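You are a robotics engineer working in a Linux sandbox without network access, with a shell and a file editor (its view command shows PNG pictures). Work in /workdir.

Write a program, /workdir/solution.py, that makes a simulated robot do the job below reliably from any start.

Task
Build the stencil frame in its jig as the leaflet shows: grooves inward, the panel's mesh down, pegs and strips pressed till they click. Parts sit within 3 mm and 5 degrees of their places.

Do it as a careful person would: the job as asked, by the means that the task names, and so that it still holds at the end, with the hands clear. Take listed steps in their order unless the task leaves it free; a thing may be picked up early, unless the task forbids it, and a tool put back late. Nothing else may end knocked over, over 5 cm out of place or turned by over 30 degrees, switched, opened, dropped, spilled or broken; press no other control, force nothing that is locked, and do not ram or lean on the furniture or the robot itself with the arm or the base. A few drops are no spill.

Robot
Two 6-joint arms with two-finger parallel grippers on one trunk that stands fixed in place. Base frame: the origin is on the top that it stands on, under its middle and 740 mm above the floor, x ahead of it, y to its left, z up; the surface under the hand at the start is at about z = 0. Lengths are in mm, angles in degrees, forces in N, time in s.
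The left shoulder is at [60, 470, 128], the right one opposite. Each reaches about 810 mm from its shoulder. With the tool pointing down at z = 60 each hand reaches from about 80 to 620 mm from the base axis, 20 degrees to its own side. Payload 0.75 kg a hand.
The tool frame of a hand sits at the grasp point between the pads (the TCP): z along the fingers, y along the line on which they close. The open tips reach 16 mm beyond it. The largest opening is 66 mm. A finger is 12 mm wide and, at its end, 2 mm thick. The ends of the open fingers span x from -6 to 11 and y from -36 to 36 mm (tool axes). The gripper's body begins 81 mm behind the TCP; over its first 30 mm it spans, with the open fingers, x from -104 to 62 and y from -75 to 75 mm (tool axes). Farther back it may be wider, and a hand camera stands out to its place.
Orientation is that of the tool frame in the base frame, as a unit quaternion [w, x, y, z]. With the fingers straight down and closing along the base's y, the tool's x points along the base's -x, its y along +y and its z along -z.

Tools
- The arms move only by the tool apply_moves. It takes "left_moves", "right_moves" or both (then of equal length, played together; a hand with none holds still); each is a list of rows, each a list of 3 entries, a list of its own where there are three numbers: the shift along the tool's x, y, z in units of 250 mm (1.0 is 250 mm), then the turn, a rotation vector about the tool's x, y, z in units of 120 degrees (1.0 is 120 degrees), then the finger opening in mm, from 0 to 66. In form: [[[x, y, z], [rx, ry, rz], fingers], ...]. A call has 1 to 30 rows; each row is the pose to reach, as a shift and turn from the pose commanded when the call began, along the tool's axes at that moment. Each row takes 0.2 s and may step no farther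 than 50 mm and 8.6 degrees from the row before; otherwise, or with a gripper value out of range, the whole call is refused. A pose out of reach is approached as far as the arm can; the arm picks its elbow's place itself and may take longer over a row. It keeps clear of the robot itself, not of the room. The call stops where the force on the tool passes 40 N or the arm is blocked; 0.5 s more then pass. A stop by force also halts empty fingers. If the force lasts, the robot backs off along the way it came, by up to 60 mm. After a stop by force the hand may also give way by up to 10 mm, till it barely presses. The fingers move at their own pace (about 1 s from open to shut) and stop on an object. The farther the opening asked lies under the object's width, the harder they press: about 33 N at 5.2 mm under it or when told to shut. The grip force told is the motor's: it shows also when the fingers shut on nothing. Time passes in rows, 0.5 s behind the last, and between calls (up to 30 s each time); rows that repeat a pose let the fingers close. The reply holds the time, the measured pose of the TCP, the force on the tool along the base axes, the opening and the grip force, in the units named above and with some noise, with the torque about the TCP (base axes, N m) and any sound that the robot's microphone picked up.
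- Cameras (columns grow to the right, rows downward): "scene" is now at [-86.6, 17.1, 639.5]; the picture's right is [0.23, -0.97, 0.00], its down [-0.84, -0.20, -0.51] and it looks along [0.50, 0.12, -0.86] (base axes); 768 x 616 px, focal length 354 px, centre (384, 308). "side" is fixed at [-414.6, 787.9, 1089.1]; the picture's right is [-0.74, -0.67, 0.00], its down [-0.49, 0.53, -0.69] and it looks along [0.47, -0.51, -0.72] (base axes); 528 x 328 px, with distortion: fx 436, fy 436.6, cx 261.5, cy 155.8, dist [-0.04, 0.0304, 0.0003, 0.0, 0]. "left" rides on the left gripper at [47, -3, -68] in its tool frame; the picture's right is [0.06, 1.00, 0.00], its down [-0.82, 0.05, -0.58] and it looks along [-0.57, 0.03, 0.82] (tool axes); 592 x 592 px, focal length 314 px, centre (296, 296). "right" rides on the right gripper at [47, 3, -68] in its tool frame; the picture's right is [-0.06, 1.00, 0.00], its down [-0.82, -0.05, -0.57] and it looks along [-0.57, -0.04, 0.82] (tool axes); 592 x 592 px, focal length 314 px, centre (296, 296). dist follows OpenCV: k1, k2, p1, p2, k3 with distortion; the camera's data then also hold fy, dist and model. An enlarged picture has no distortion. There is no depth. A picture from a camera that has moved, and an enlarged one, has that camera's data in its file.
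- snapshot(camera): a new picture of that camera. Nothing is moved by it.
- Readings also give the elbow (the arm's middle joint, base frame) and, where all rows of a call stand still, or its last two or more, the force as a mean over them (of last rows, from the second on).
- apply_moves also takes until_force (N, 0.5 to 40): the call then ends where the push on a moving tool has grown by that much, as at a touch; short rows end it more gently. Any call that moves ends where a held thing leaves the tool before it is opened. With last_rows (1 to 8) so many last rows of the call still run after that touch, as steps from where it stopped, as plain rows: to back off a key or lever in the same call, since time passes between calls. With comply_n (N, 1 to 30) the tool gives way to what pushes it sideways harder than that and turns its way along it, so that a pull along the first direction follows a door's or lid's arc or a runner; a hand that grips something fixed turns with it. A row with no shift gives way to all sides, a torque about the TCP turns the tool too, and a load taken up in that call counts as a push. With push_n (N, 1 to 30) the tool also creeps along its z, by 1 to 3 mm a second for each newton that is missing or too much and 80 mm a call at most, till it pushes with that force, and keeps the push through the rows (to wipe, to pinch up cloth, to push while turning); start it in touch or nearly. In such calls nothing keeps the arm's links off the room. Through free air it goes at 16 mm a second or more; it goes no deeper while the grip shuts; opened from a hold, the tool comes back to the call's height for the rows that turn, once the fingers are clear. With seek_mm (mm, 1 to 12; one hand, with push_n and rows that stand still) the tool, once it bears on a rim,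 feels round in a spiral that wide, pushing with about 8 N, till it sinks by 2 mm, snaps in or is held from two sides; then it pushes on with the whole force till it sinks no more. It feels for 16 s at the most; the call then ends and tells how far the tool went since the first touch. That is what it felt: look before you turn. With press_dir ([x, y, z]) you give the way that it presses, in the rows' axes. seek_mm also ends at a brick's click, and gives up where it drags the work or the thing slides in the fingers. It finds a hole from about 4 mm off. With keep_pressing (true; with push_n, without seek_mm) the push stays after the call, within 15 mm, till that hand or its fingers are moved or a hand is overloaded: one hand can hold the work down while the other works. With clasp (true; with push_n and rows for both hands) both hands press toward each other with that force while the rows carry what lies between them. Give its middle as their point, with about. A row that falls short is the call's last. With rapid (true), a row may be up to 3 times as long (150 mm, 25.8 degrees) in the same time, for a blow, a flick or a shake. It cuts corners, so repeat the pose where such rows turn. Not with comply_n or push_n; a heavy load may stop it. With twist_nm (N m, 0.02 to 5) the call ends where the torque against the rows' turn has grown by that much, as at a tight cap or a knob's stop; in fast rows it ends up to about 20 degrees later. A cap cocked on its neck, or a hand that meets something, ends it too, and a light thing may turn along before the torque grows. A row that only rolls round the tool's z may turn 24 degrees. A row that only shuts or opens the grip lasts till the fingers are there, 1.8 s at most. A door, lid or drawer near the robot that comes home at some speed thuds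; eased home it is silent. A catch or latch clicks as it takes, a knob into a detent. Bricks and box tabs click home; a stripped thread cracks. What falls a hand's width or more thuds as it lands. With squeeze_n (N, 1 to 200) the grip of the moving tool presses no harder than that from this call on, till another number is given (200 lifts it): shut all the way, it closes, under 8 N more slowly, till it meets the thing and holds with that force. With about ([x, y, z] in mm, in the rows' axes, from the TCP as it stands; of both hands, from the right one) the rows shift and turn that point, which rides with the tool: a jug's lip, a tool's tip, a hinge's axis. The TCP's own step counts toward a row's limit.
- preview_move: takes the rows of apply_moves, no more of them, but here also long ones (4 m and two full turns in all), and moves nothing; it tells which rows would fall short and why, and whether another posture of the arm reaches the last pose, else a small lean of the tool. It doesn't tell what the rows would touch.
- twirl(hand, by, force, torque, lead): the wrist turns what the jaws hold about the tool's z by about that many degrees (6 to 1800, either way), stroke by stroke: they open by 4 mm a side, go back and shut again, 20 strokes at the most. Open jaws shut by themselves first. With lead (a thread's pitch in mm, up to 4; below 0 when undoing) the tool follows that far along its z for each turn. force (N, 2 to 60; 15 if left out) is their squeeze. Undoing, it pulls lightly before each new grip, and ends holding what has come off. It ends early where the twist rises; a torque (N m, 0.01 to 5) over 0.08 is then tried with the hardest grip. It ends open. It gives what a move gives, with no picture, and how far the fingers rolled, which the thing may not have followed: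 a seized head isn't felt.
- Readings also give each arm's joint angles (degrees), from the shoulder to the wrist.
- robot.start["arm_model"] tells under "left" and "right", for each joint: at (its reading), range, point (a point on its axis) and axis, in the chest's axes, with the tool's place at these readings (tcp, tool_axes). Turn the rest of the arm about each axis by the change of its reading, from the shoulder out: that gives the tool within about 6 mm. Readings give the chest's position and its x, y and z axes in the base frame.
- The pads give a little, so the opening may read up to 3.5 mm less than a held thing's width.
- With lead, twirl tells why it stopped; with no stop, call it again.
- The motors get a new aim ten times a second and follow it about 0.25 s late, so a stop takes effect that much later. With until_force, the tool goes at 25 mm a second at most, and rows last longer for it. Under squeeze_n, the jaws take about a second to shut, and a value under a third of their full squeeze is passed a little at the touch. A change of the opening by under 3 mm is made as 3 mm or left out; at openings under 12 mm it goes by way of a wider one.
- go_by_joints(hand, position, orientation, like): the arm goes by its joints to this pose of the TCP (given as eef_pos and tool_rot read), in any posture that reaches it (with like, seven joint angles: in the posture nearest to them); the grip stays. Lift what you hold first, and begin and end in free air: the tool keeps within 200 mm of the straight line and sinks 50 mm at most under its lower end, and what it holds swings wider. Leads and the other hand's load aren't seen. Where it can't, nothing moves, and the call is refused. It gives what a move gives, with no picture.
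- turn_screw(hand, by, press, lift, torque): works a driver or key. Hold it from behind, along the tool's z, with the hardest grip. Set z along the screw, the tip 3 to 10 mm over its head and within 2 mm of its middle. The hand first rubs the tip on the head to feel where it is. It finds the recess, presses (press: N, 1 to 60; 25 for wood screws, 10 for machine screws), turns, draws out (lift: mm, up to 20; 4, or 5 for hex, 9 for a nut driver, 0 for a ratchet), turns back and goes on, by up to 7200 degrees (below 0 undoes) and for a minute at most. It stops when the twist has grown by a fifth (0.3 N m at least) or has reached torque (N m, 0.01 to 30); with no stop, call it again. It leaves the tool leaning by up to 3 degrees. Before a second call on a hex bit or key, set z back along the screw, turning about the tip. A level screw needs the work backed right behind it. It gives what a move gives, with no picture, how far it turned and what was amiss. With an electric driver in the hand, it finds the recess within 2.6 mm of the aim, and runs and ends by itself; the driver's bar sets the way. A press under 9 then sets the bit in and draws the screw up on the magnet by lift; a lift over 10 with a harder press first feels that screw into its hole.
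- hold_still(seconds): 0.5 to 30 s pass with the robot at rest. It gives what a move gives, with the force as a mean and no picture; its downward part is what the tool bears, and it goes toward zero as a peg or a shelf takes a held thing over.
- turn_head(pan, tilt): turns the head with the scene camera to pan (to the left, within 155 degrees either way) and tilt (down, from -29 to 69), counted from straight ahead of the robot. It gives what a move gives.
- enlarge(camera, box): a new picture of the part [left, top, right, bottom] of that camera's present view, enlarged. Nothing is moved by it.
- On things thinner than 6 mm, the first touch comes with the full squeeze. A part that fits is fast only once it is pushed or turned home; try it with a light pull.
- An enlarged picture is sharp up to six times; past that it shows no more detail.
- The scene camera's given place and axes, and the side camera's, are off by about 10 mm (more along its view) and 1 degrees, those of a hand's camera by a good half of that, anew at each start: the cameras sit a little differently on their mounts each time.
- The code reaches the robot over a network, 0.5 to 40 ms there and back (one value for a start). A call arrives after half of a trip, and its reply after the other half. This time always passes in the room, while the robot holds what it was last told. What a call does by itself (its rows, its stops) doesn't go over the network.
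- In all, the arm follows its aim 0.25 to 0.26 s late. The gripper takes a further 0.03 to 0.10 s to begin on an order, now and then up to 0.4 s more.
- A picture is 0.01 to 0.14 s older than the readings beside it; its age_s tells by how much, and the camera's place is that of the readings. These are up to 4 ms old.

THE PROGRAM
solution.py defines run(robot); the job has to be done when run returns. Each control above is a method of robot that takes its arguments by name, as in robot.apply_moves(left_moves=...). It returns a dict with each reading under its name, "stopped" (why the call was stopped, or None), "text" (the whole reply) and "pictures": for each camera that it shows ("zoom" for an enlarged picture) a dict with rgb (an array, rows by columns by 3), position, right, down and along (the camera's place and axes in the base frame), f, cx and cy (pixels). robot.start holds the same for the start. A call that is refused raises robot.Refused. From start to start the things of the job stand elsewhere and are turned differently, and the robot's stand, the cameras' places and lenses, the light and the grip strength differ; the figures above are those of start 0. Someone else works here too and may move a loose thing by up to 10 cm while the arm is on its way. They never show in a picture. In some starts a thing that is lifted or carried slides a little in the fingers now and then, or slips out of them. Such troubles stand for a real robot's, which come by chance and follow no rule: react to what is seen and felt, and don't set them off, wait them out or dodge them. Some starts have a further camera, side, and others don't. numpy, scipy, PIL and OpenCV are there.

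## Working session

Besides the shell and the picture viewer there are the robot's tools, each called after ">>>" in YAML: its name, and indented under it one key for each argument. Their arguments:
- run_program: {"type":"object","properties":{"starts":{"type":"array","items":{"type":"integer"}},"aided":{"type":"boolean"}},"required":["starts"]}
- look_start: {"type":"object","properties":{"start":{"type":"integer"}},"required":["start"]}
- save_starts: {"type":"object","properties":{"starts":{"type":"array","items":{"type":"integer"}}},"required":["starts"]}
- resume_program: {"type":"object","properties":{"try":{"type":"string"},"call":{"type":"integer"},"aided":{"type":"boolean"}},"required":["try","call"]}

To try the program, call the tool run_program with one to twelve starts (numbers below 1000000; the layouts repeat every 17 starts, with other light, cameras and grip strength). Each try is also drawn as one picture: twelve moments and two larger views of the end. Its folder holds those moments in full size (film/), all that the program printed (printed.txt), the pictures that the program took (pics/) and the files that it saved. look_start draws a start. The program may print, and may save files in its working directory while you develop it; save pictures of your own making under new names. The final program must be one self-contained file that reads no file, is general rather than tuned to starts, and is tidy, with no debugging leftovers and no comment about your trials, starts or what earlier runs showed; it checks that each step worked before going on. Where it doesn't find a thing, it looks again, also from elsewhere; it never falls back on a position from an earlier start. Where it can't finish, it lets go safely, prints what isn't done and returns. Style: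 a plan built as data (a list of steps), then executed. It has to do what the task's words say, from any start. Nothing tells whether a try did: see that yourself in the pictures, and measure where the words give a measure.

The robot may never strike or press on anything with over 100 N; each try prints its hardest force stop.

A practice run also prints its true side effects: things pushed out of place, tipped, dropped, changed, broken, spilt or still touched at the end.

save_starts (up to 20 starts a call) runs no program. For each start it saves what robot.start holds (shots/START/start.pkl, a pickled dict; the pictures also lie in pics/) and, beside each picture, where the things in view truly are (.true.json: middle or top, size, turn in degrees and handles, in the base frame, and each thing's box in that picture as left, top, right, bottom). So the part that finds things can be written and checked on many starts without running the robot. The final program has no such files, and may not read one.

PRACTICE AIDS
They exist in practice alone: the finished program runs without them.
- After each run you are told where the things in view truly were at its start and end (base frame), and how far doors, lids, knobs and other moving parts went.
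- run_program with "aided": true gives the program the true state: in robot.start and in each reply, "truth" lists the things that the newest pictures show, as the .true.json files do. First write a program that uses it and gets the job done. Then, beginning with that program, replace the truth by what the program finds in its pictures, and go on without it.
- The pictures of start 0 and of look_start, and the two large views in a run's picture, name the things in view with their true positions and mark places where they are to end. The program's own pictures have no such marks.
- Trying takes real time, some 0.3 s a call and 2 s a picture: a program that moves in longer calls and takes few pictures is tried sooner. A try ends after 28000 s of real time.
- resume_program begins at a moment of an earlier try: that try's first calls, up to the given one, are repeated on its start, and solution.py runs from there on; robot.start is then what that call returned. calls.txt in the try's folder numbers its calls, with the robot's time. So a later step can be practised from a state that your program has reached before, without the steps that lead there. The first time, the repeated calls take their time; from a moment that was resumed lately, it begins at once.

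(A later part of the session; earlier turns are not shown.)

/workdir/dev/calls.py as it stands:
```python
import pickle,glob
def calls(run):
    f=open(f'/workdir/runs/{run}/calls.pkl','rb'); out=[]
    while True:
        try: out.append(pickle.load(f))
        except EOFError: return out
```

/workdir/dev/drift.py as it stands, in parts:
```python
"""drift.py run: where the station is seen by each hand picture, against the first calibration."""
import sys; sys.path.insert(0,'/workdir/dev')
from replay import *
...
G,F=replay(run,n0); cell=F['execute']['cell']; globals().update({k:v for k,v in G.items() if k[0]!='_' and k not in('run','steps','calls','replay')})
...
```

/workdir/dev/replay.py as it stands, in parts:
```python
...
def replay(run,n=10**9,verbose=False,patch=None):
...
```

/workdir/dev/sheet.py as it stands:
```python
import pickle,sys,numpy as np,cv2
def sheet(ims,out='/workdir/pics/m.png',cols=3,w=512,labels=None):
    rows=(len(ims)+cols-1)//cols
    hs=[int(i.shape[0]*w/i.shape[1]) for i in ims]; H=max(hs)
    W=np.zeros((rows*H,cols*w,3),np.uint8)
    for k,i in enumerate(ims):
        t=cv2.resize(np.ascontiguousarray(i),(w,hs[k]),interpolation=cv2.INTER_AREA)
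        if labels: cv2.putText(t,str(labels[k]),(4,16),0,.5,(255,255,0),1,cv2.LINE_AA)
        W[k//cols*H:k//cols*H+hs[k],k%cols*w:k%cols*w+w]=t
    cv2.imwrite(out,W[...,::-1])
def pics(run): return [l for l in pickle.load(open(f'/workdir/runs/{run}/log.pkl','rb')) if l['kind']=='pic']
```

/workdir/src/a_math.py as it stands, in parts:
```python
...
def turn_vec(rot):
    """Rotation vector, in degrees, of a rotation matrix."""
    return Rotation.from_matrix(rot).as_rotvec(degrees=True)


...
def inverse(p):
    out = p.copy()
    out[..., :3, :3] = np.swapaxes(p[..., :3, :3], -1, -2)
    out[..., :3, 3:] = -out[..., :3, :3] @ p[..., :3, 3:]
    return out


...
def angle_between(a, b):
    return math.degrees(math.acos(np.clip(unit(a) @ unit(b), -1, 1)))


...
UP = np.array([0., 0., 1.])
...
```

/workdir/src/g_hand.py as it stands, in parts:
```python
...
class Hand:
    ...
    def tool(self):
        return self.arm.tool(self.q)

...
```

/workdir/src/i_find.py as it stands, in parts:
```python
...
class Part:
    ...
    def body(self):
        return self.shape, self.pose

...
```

View /workdir/pics/m.png

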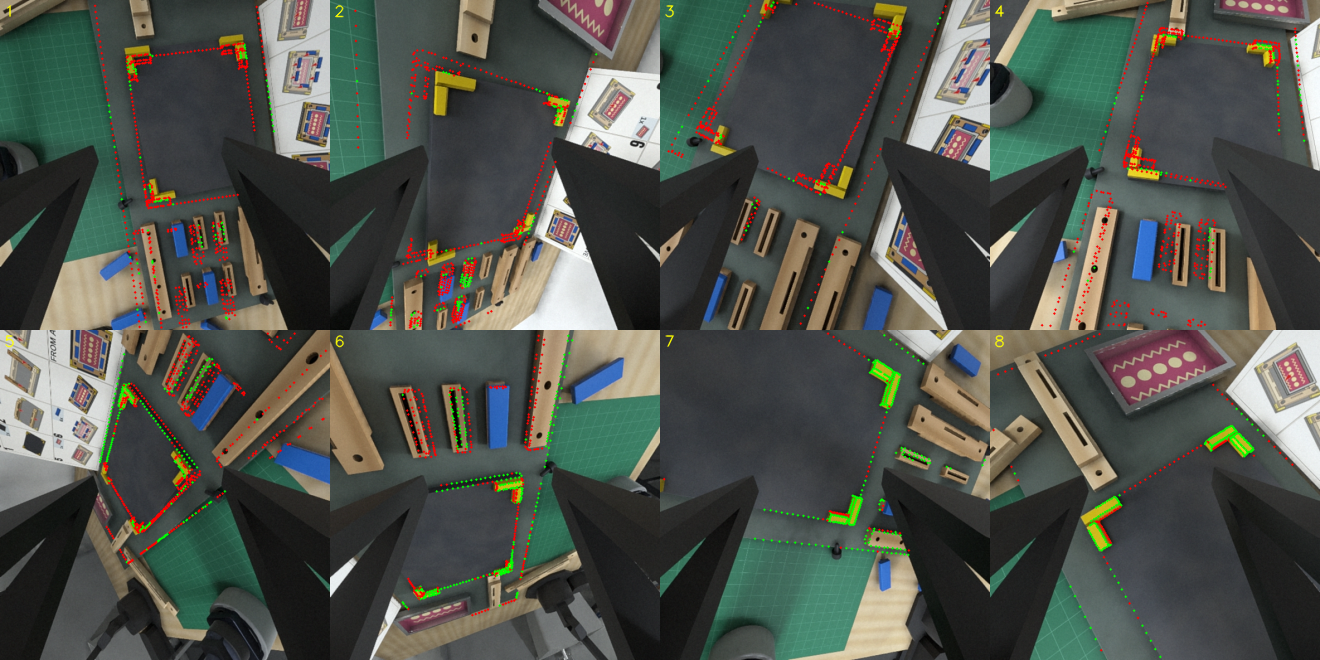

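```bash
cd /workdir && grep -h "seated" runs/018_start*/out.txt | awk '{print $2,$3}' | tr '\n' ';'; echo; awk '/STEP seat short bar 2 243/,/STEP seat peg 1/' runs/018_start3/out.txt | grep -E "STEP|lay|seated|pick" | cut -c1-150;  awk '/STEP seat panel 1 524/,/STEP seat panel 1 570/' runs/018_start3/out.txt | cut -c1-150; awk '/STEP seat peg 4 352/,/STEP seat peg 4 391/' runs/018_start6/out.txt | grep -v there | cut -c1-170;  awk '/STEP seat panel 1 440/,/STEP seat panel 1 461/' runs/018_start6/out.txt | grep -v there| cut -c1-150
```

```text
0.57 0.45;0.53 0.46;0.83 0.18;0.37 0.63;0.56 0.53;0.36 0.6;0.41 0.36;0.64 0.14;0.69 0.42;0.52 0.49;0.55 0.57;0.71 0.3;0.38 0.75;0.97 0.64;0.53 0.57;0.64 0.66;1.04 0.14;0.84 0.59;1.56 1.15;0.3 0.39;0.83 0.43;1.08 0.41;1.31 0.44;1.03 0.32;1.44 2.64;0.44 0.62;0.93 0.55;0.8 0.11;0.81 0.43;
STEP seat short bar 2 243 382.8
  pick short bar [295.15  78.05  18.95] tilt 1.47 cost 9.04 [('right', 34.0, 48.0, 15), ('left', 34.0, 46.0, 22)]
    lay 0.7 [-0.06  0.12 -0.14  0.42 -0.09  0.1 ]
    seated 1.31 0.44 [-0.92 -0.09 -0.26  0.1   0.03 -0.22]
STEP seat short bar 2 286 456.1
  pick short bar [-113.94   -0.64   32.74] tilt 0.1 cost inf []
    lay 0.51 [-0.12  0.13 -0.14 -0.06 -0.02  0.03]
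    seated 1.03 0.32 [-0.63 -0.65  0.05 -0.04  0.65  0.03]
STEP seat peg 1 312 494.2
STEP seat panel 1 524 870.9
  pick panel [-303.14  105.62   18.88] tilt 0.16 cost 3.05 [('left', 10.5, 24.5, 0)]
    lying panel [-0.34  0.29  0.07 -0.16 -0.03 -0.03] 0.96 #51@527
    reach 1.19 [-0.45  0.28  1.19  0.52 -0.71  0.01]
    close 10.5 10.0 33.3
    fit [-0.86  0.17 -0.48  2.52 -0.36  0.01] [(140, 0.95)] cam 0.0 #52@536
  plan left 1.63 1.63 0 [('left', 10.0, 3)]
    fit [ 0.11  0.17  0.13  0.41 -0.11  0.07] [(144, 0.91), (220, 0.27)] cam 0.4 #53@543
    fit [-0.44  0.08 -0.74  1.    0.6  -0.21] [(145, 0.85), (220, 0.3)] cam 2.36 #54@543
    fit [-5.38  0.09 -0.24  0.84 -1.51 -2.45] [(147, 0.53), (220, 0.19)] cam 0.56 #55@543
    fit [ 6.03  0.78  3.66 -1.09 -1.11  2.37] [(136, 0.4), (220, 0.22)] cam 0.74 #56@543
    fit [-2.07  1.08  1.23 -2.65 -3.06 -2.68] [(121, 0.29), (220, 0.17)] cam 0.39 #57@543
    fit [ 5.74  0.7   0.43 -0.75  0.37  2.2 ] [(111, 0.29), (147, 0.3)] cam 0.84 #58@543
    hover 1.0 [ 0.56 -0.21 -0.47  0.06 -0.15  0.06]
    enter -3.87 [ 0.03  0.06 11.13  0.06  0.14 -0.  ] [0.01 0.09]
    fit [-0.16  0.    0.2  -1.74  0.12 -0.07] [(142, 0.9), (220, 0.35)] cam 1.13 #59@552
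    fit [-0.61 -0.26 -1.38 -0.7   1.04 -0.25] [(138, 0.84), (220, 0.27)] cam 1.5 #60@552
    fit [-5.03 -0.02  0.41 -0.23 -4.08 -1.75] [(148, 0.54), (220, 0.2)] cam 0.89 #61@552
    fit [ 2.51  0.71  1.66 -0.8  -0.14  1.13] [(130, 0.29), (220, 0.22)] cam 1.0 #62@552
    fit [-0.84  0.16 -0.6  -2.18 -6.55 -2.87] [(118, 0.35), (220, 0.2)] cam 0.52 #63@552
    fit [ 5.43  0.87  2.46  1.1  -1.52  3.39] [(99, 0.36), (129, 0.26)] cam 0.72 #64@552
    lay 0.66 [-0.03  0.38 -0.29  0.35 -0.1   0.11]
    fit [-0.9  -0.27 -1.6   0.15  0.49  0.25] [(174, 0.85), (220, 0.49)] cam 1.2 #65@558
    seated 1.44 2.64 [-0.9  -0.26 -1.6   0.15  0.49  0.25]
STEP seat panel 1 558 923.5
TROUBLE seat panel 1 there is no way to take a panel 558 [('fit_part', 2142), ('next_part', 1753)]
    there panel None 0.54 [  1.34 -12.91  18.13  -2.28  -1.02  -0.78]
    there strip None 0.91 [-0.04 -0.04  0.01 -0.07 -0.01 -0.03]
    there strip None 0.89 [-0.06 -0.08  0.06 -0.04  0.02  0.02]
    there strip None 0.84 [-0.18 -0.57  0.42  0.18  0.22  0.3 ]
    there strip None 0.81 [-0.1  -0.09  0.25  0.01  0.01 -0.  ]
    there strip None 0.79 [-0.09 -0.06  0.16 -0.05 -0.01 -0.03]
    there strip None 0.74 [-0.11 -0.11  0.16  0.03  0.08  0.  ]
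  survey [('strip', [235, -75, 20], np.float64(0.9)), ('strip', [355, -28, 20], np.float64(0.88)), ('strip', [278, 206, 9], np.float64(0.84)), ('strip
STEP seat panel 1 570 935.0
STEP seat peg 4 352 589.3
  pick peg [ 303.13 -160.92   18.77] tilt 91.54 cost 14.37 [('right', 12.0, 26.0, 15), ('left', 18.0, 30.0, 77)]
    lying peg [ 0.9   0.59 -0.76 -0.01  0.34 -0.1 ] 0.75 #42@355
    reach 0.26 [ 0.26 -0.01  0.    0.04  0.01  0.24]
    close 12.0 10.8 32.8
    fit [-0.55 -0.16 -0.38 -0.29 -0.68  0.84] [(40, 0.98)] cam 0.0 #43@360
  plan right inf 11.02 1 [('right', 10.8, 90), ('left', 18.0, 120)]
    fit [ 0.12 -0.1  -0.14 -0.43 -0.26 -0.97] [(41, 0.93), (90, 0.79)] cam 0.39 #44@366
    reach 0.26 [ 0.26  0.02  0.17  0.02  0.44 -0.04]
    close 18.0 16.3 33.0
    fit [-1.38 -0.25  2.01  0.5   0.17 -0.23] [(54, 0.89), (49, 0.79)] cam 0.58 #45@374
  plan left inf inf 1 None
TROUBLE seat peg 4 a peg cannot be brought to its place 374 [('fit_part', 2150), ('bring', 2133)]
  set down peg [-288.55  -26.8    23.19] [ 0.89  0.35 -0.28]
  survey [('panel', [-332, 133, 19], 0.79), ('strip', [235, 19, 20], np.float64(0.94)), ('strip', [230, -232, 8], np.float64(0.89)), ('strip', [375, -94, 16], np.float64(
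STEP seat peg 4 391 657.2
STEP seat panel 1 440 742.0
  pick panel [-332.05  132.74   18.64] tilt 0.11 cost 4.93 [('left', 10.5, 24.5, 0)]
    lying panel [-0.58  1.34  0.07 -0.21  0.21  0.08] 0.94 #52@444
    reach 0.81 [ 0.69 -0.43  0.63 -0.21  0.07  0.02]
    close 10.5 10.1 32.8
    fit [-0.99  0.18  2.78 -4.15 -0.8   0.66] [(126, 0.84)] cam 0.0 #53@449
  plan left 1.54 1.54 0 [('left', 10.1, 4)]
  STOP 450 stopped in row 17 (left hand): the held thing left the tool; the commanded pose is now the meas
TROUBLE seat panel 1 the panel has slipped in the fingers 450 [('fit_part', 2150), ('bring', 2131), ('seat', 2065), ('travel', 1520), ('follow', 788),
  survey [('strip', [235, 19, 20], np.float64(0.94)), ('strip', [230, -232, 8], np.float64(0.89)), ('strip', [375, -94, 16], np.float64(0.79)), ('stri
STEP seat panel 1 461 769.0
```

```bash
cd /workdir && cat > dev/stats.py <<'EOF'
"""stats.py runprefix: insertion attempts"""
import sys,glob,re
for f in sorted(glob.glob(f'/workdir/runs/{sys.argv[1]}*/out.txt')):
    out=[];cur=None
    for l in open(f):
        w=l.split()
        if not w: continue
        if w[0]=='STEP':
            if w[1]=='seat': cur=[w[2][0]+w[2][1] ,'']; out.append(cur)
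            elif cur: cur[1]+='/'
        elif cur is None: continue
        elif w[0]=='enter': cur[1]+='%.0f,'%-float(w[1])
        elif w[0]=='close': cur[1]+='c'
        elif w[0]=='push': cur[1]+='p'
        elif w[0]=='HEARD': cur[1]+='!' if 'snap' in l else '?'
        elif w[0]=='STOP': cur[1]+='S'
        elif w[0]=='TROUBLE': cur[1]+='T'
    print(f.split('/')[-2][4:],' '.join(a+':'+b for a,b in out)[:int(sys.argv[2]) if len(sys.argv)>2 else 420])
EOF
python3 dev/stats.py 018 330; awk '/STEP seat strip 5 552/,/STEP seat strip 5 574/' runs/018_start1/out.txt | grep -vE "there|survey" | cut -c1-150;  awk '/STEP seat strip 3/,/STEP press strip 3/' runs/018_start13/out.txt | grep -E "enter|hover|plan|pick" | cut -c1-150
```

```text
start0 lo:c5, lo:c4, sh:c0,6,8, sh:cc4, pe:cc4,pp/pp!p pe:cc0,4,pp/ppp!p pe:cST sh:c0,1,2,4,4,4,4,4,T sh:c2,2,3,2,2,1,4,T sh:c1,1,1,1,1,0,1,3,T sh:c1,1,2,2,1,4,3,3,T lo:T lo:T lo:T lo:T lo:T lo:T lo:T lo:T
start1 lo:T lo:c5, lo:c7, sh:c6, sh:cc5, pe:c4,pp/pp!p pe:cc5,pp/ppp!p pe:cc5,pp/ppp!p pe:cc4,pp/pp!p pa:c7, st:c2,p/p!p st:c5,p/p!p st:c7,/pp!p st:c6,/p!p st:T st:cc0,5,/p!p st:cccc6,/p!p/
start13 lo:c8, lo:c4, sh:c4, sh:cc4, pe:cc3,pp/pp!p pe:cccc4,pp/pp!p pe:cc4,ppp/ppp!p pe:cc4,pp/pp!p pa:c6, st:ccc3,p/p!p st:c2,p/p!p st:cc0,-0,-0,-0,-0,1,ppp/p!p st:c4,p/p!p st:ccc1,pp/p!p st:cccc4,p/p!p/
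start2 lo:c4, lo:c5, sh:c0,2,3, sh:cc4, pe:c5,pp/pp!p pe:cc3,pp/ppp!p pe:cc4,pp/pppp!p pe:cc1,5,pp/pp!p pa:c5, st:cc2,p/!p st:c5,/ppp!p st:cc2,p/p!p st:c2,p/ppppSpT/ppppSpT/ppppSpT/ppSpT st:T st:cc!S-7,S-7,S-9,S-9,S-9,S-9,S-8,S-5,T st:T st:ST st:c-9,S-8,S-8,S-6,S-8,S-9,S-9,S-9,T st:cS-2,S-9,SSS-10,SSS-10,SSS-10,SSS-10,SSS-10,SSS-10,SST
start3 lo:c4, lo:c5, sh:c0,5, sh:cc7, sh:c8, pe:cc7,p/pp!p pe:cc6,pp/ppp!p pe:cc5,pp/ppp!p pe:cc4,pp/pp!p pa:c4, pa:T pa:T pa:T pa:T pa:T pa:T pa:T pa:T
start6 lo:c7, lo:cc4, sh:c0,3,4,8, sh:c8, pe:cc4,p/pp!p pe:c4,pp/pp!p pe:cc5,p/pp!p pe:ccT pe:cc5,pp/ppp!p pa:cST pa:T pa:T pa:T pa:T pa:T pa:T pa:T pa:T
STEP seat strip 5 552 956.9
  pick strip [448.06  18.8   16.35] tilt 36.24 cost 11.53 [('right', 23.0, 37.0, 58)]
    lying strip [ 4.58  2.03 -2.21 -3.26 12.89  6.62] 0.63 #59@555
  pick strip [452.64  20.83  14.14] tilt 48.57 cost 9.92 [('right', 8.0, 22.0, 41), ('left', 23.0, 35.0, 31)]
    lying strip [-7.28 -0.1   4.03  0.42  4.14  3.4 ] 0.55 #60@558
  pick strip [445.37  20.73  18.17] tilt 51.61 cost 9.48 [('right', 8.0, 22.0, 38), ('left', 23.0, 35.0, 21)]
    lying strip [  1.44  -3.65   1.95 -14.55  -8.98 -13.  ] 0.55 #61@561
  pick strip [446.81  17.08  20.13] tilt 53.5 cost 9.53 [('right', 8.0, 22.0, 38), ('left', 23.0, 35.0, 21)]
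    lying strip [ 4.56  5.   -7.3  12.72  3.53  9.19] 0.47 #62@564
TROUBLE seat strip 5 a strip cannot be made out 564 [('fit_part', 2145), ('pick_up', 1971)]
STEP seat strip 5 574 1002.4
  pick strip [ 429.72 -213.49    8.49] tilt 1.71 cost 5.5 [('right', 23.0, 37.0, 29)]
  plan right inf 8.79 2 [('right', 22.0, 26), ('left', 23.0, 45)]
  plan left 2.97 2.97 2 [('left', 22.0, 45)]
    hover 0.55 [-0.19  0.2   0.48  0.03  0.05  0.2 ]
    enter -0.37 [ 0.33  0.02  8.63 -0.2  -0.06  0.51] [ 0.33 -0.02]
    hover 0.56 [ 0.11  0.17 -0.9  -0.03 -0.02  0.01]
    enter 0.27 [ 0.94  0.51  9.27  0.01 -0.22  0.14] [0.97 0.5 ]
    hover 0.8 [-0.21 -0.34 -0.06  0.15 -0.28 -0.04]
    enter 0.17 [ 0.61  0.22  9.17  0.33 -0.57 -0.03] [0.68 0.26]
    hover 0.91 [-0.33 -0.31  0.14  0.1   0.08  0.07]
    enter 0.44 [ 0.85  1.21  9.44  0.51 -0.23  0.2 ] [0.88 1.28]
    hover 0.96 [ 0.26 -0.4  -0.33 -0.03  0.19 -0.06]
    enter 0.15 [ 0.63  0.42  9.15 -0.13 -0.12  0.07] [0.63 0.39]
    hover 0.6 [ 0.29  0.05  0.55  0.46 -0.05  0.06]
    enter -1.0 [ 0.42 -0.13  8.    0.12 -0.23  0.19] [ 0.45 -0.12]
```

```bash
cd /workdir
cat > /tmp/t.py <<'EOF'
import sys; sys.path.insert(0,'/workdir/dev')
from replay import *
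V=[]
def patch(G):
    C=G['Cell']; old=C.survey
    def survey(s,view): V.append((view.rgb,view.f,view.centre,view.camera,s.head_tint,[(p.kind,p.pose,p.place,p.home) for p in s.parts],s.base)); old(s,view)
    C.survey=survey
run=sys.argv[1]
replay(run,int(sys.argv[2]),patch=patch)
pickle.dump(V,open(f'/workdir/dev/heads_{run}.pkl','wb')); print(len(V),V[0][0].shape)
EOF
export OMP_NUM_THREADS=1; python3 /tmp/t.py 018_start6 462 & python3 /tmp/t.py 018_start0 345; wait; python3 - <<'EOF'
import pickle,cv2,numpy as np
V=pickle.load(open('/workdir/dev/heads_018_start6.pkl','rb'))
im=V[-1][0]; h,w=im.shape[:2]
cv2.imwrite('/workdir/pics/m.png',cv2.resize(im,(1100,1100*h//w),interpolation=cv2.INTER_AREA)[...,::-1])
EOF
```

```text
seat peg 3: the peg has slipped in the fingers
2 (1186, 2986, 3)
seat peg 4: a peg cannot be brought to its place
seat panel 1: the panel has slipped in the fingers
3 (1200, 2950, 3)
```

View /workdir/pics/m.png

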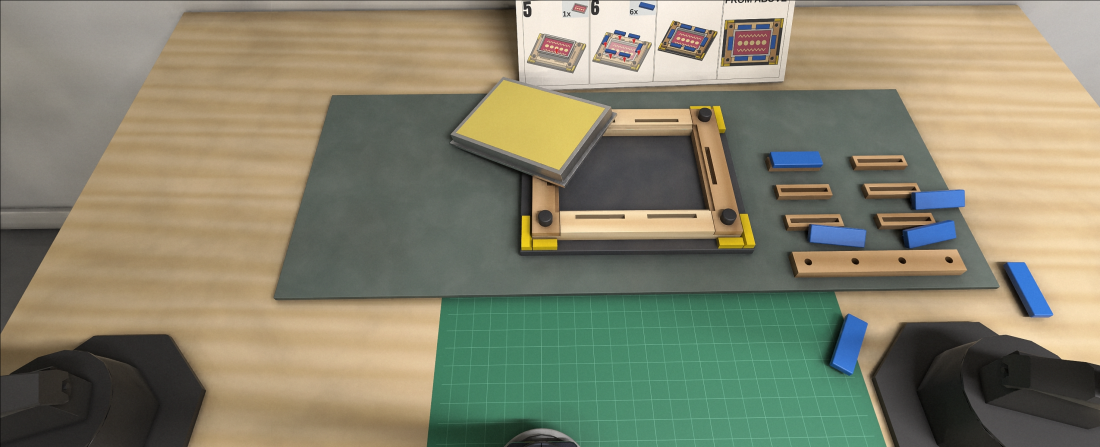

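```bash
cd /workdir && for f in runs/01[678]_start*/out.txt; do grep -A8 "pick panel" $f | grep -A4 "close" | grep -E "close|fit" | head -3 | cut -c1-75 | tr '\n' ' ' | sed "s#^#${f:5:11}#; s/  */ /g"; echo; done | grep .; cat > /tmp/t.py <<'EOF'
import sys; sys.path.insert(0,'/workdir/dev')
from replay import *
G,F=replay('018_start6',449); globals().update({k:v for k,v in G.items() if k[0]!='_' and k not in('run','calls','replay')})
h=F['follow']['self']; P=h.arm.tool(F['follow']['path'])@inverse(h.grip)
np.set_printoptions(precision=0,suppress=True,linewidth=200)
print(P[:,:3,3].T[:,::2], [round(angle_between(p[:3,2],UP)) for p in P[::2]], [round(turn_vec(p[:3,:3])[2]) for p in P[::2]])
EOF
OMP_NUM_THREADS=1 python3 /tmp/t.py | tail -4; for s in 0 1 2 3 6 13; do echo -n "$s: "; grep -A1 "close" runs/018_start$s/out.txt | grep fit | sed 's/[][]/ /g' | awk '{printf "%.1f ", $4}'; echo; done
```

```text
017_start2/ close 10 9.9 32.9 fit panel [ 2.26 -0.11 -0.02 2.83 0.22 0.23] +- [1.51 0.05 0.56 0.98 fit panel [-0.17 0.28 2.59 -1.72 -1.2 0.22] +- [0.35 0.04 0.21 0.18 
017_start3/ close 10 10.0 33.5 
018_start1/ close 10.5 10.2 32.6 fit [-0.42 0.43 0.48 2.79 -0.22 0.23] [(150, 0.97)] cam 0.0 #43@416 fit [-0.05 -0.04 -0.11 0.35 0.09 0.01] [(150, 0.94), (220, 0.71)] ca 
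018_start13 close 10.5 10.1 33.1 fit [ 0.05 -0.14 -0.91 -2.2 0.02 0.18] [(177, 0.94)] cam 0.0 #53@451 fit [ 0.03 0.03 0.32 -1.81 0.65 -0.05] [(181, 0.91), (220, 0.68)] ca 
018_start2/ close 10.5 10.2 33.3 fit [-0.2 -0.02 0.01 1.97 -0.16 0.22] [(165, 0.97)] cam 0.0 #45@428 fit [ 0.03 0.02 0.32 0.02 -0.1 0.04] [(166, 0.93), (220, 0.7)] cam 
018_start3/ close 10.5 10.0 33.3 fit [-0.86 0.17 -0.48 2.52 -0.36 0.01] [(140, 0.95)] cam 0.0 #52@536 fit [ 0.11 0.17 0.13 0.41 -0.11 0.07] [(144, 0.91), (220, 0.27)] ca 
018_start6/ close 10.5 10.1 32.8 fit [-0.99 0.18 2.78 -4.15 -0.8 0.66] [(126, 0.84)] cam 0.0 #53@449 TROUBLE seat panel 1 the panel has slipped in the fingers 450 [('fit_part', 
seat peg 4: a peg cannot be brought to its place
[[-332. -325. -263. -201. -143.  -88.  -37.   -0.    1.   -1.]
 [ 135.  134.  134.  123.  102.   73.   35.    1.    1.    1.]
 [  57.  113.  127.  141.  155.  168.  180.  175.  102.   73.]] [4, 4, 4, 4, 5, 7, 9, 9, 3, 0] [0, 0, 0, 0, 0, 0, 0, 0, 0, 0]
0: -0.2 -0.0 -1.5 0.2 0.3 0.2 -0.4 -1.1 0.2 3.8 -1.2 0.3 -0.8 0.2 
1: 0.1 -0.2 0.3 -0.2 -0.5 -0.3 2.4 -1.7 2.2 0.1 0.7 -1.0 0.5 -0.5 -0.1 -0.0 1.0 0.4 -0.3 -1.2 -0.4 -0.6 1.4 
2: 0.3 -0.6 0.3 -0.1 -1.2 -0.0 -0.2 -0.5 0.8 -0.1 0.7 0.3 0.0 -1.1 -0.1 0.1 0.7 0.6 1.0 1.0 -0.0 -0.1 -0.3 0.7 
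3: -0.0 0.3 -0.6 1.1 0.1 0.1 -0.7 -0.2 -1.3 0.5 -1.7 0.7 -0.6 0.2 -0.5 
6: 0.6 -0.1 -0.9 -0.9 0.9 0.4 -0.9 0.8 -3.6 -3.5 -0.4 2.0 0.8 -0.8 2.8 
13: -0.5 -0.9 0.3 0.2 -2.0 2.1 -1.6 2.1 -4.4 1.7 -0.3 1.0 -1.0 0.2 -0.7 -0.9 -1.4 3.2 -1.3 0.5 1.5 -1.6 0.5 6.8 0.0 1.0 0.8 -1.5 0.6 -0.1 
```

```bash
cd /workdir && for s in 1 13; do awk '/STEP clear/,/END/' runs/018_start$s/out.txt | grep there | sed 's/[][]/ /g; s/ bar/bar/' | awk '{printf "%s %.2f (%.1f %.1f %.1f) | ", $2,$4,$5,$6,$10}'; echo; done; grep -h pressed runs/018_start*/out.txt | grep True | awk '{printf "%s ", $3}'; cat dev/sub.py dev/load.py
```

```text
shortbar 0.94 (-0.4 -0.2 -0.2) | panel 0.86 (0.3 -0.5 -0.0) | shortbar 0.88 (-0.6 0.1 -0.0) | longbar 1.00 (-0.4 -0.3 -0.2) | strip 0.79 (1.0 0.7 -0.6) | strip 0.65 (-1.1 0.4 0.4) | strip 0.94 (0.3 0.3 0.0) | strip 0.90 (-0.6 0.3 0.0) | strip 0.78 (-1.6 0.4 -0.3) | strip 0.86 (-0.9 0.8 -0.1) | peg 0.98 (-1.0 0.1 0.0) | peg 0.97 (-0.4 -1.7 0.0) | peg 0.47 (0.2 -0.4 0.0) | peg 0.56 (-0.8 -1.8 0.0) | longbar 0.85 (-0.3 -1.0 0.0) | 
shortbar 0.59 (-0.3 -0.9 -0.2) | panel 0.73 (-0.5 -0.7 0.2) | longbar 0.68 (0.0 -1.0 0.0) | shortbar 0.74 (-0.8 -1.0 -0.0) | longbar 0.60 (-0.1 -0.5 0.1) | strip 0.82 (-0.9 -0.1 -0.1) | strip 0.77 (-1.2 -0.3 0.0) | strip 0.62 (-0.5 0.1 0.5) | strip 0.70 (-0.9 -0.1 -0.2) | strip 0.77 (-0.6 -0.2 -0.1) | strip 0.65 (-2.6 0.4 0.3) | peg 0.82 (-3.3 -1.2 0.0) | peg 0.81 (-1.0 -0.4 0.0) | peg 0.85 (-0.8 -1.1 0.0) | peg 0.80 (-1.7 -2.1 0.0) | 
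-0.08 0.72 -0.05 -0.3 0.1 -0.47 0.59 0.76 0.53 0.38 0.74 0.81 0.12 0.21 0.25 0.75 1.48 1.48 1.63 1.47 1.5 1.7 0.09 0.99 1.29 -0.15 1.53 1.02 1.82 -0.29 -0.24 -0.42 0.53 1.44 0.96 0.79 0.23 def sub(p,a,b,n=1):
    p='/workdir/'+p; s=open(p).read(); assert a in s,(p,a); open(p,'w').write(s.replace(a,b) if n==0 else s.replace(a,b,n))
def between(p,a,b,new):
    p='/workdir/'+p; s=open(p).read(); i=s.index(a); j=s.index(b,i) if b else len(s); open(p,'w').write(s[:i]+new+s[j:])
import glob,pickle,sys,time,json,os
_G=globals()
for _f in sorted(glob.glob('/workdir/src/*.py')): exec(compile(open(_f).read(),_f,'exec'),_G)
from sheet import sheet,pics
np.set_printoptions(precision=2,suppress=True,linewidth=170)
def draw(traces,k=1,gamma=.7,spread=.3):
    v=traces[0].view; im=(255*(v.rgb/255.)**gamma).astype(np.uint8)
    im=cv2.resize(im,None,fx=k,fy=k,interpolation=cv2.INTER_CUBIC)
    for t in traces:
        if not t.count or t.view is not v: continue
        s=t.match(np.zeros(t.count),spread)[2]
        for p,q in zip(t.pixel,s): cv2.circle(im,tuple((((p+.5)*k-.5)*16).round().astype(int).tolist()),20,(0,255,0) if q>.3 else (255,0,0),-1,cv2.LINE_AA,4)
    return im
def loadpic(f):
    d=json.load(open(f[:-4]+'.json')); d['rgb']=cv2.imread(f)[...,::-1].copy(); return d
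def scene_tiles(s):
    return [loadpic(f) for f in sorted(glob.glob(f'/workdir/runs/0{"09" if s<12 else "10"}_start{s}/pics/*_zoom.png'))]
def truth(s):
    T={}
    for f in glob.glob(f'/workdir/shots/{s}/pics/*.true.json'):
        for t in json.load(open(f))['things']: T[t['name'],tuple(t['centre'])]=t
    return list(T.values())
Y0={s:80 for s in range(17)}; Y0.update({3:30,4:30,5:180,13:180,6:-120,15:-120,16:-120,14:-20})
KIND={'long frame bar':'long bar','short frame bar':'short bar','stencil panel':'panel','corner peg':'peg','locking strip':'strip'}
def true_base(s): return inverse(pose(rot_z(-90),[370,Y0[s%17],0]))
```

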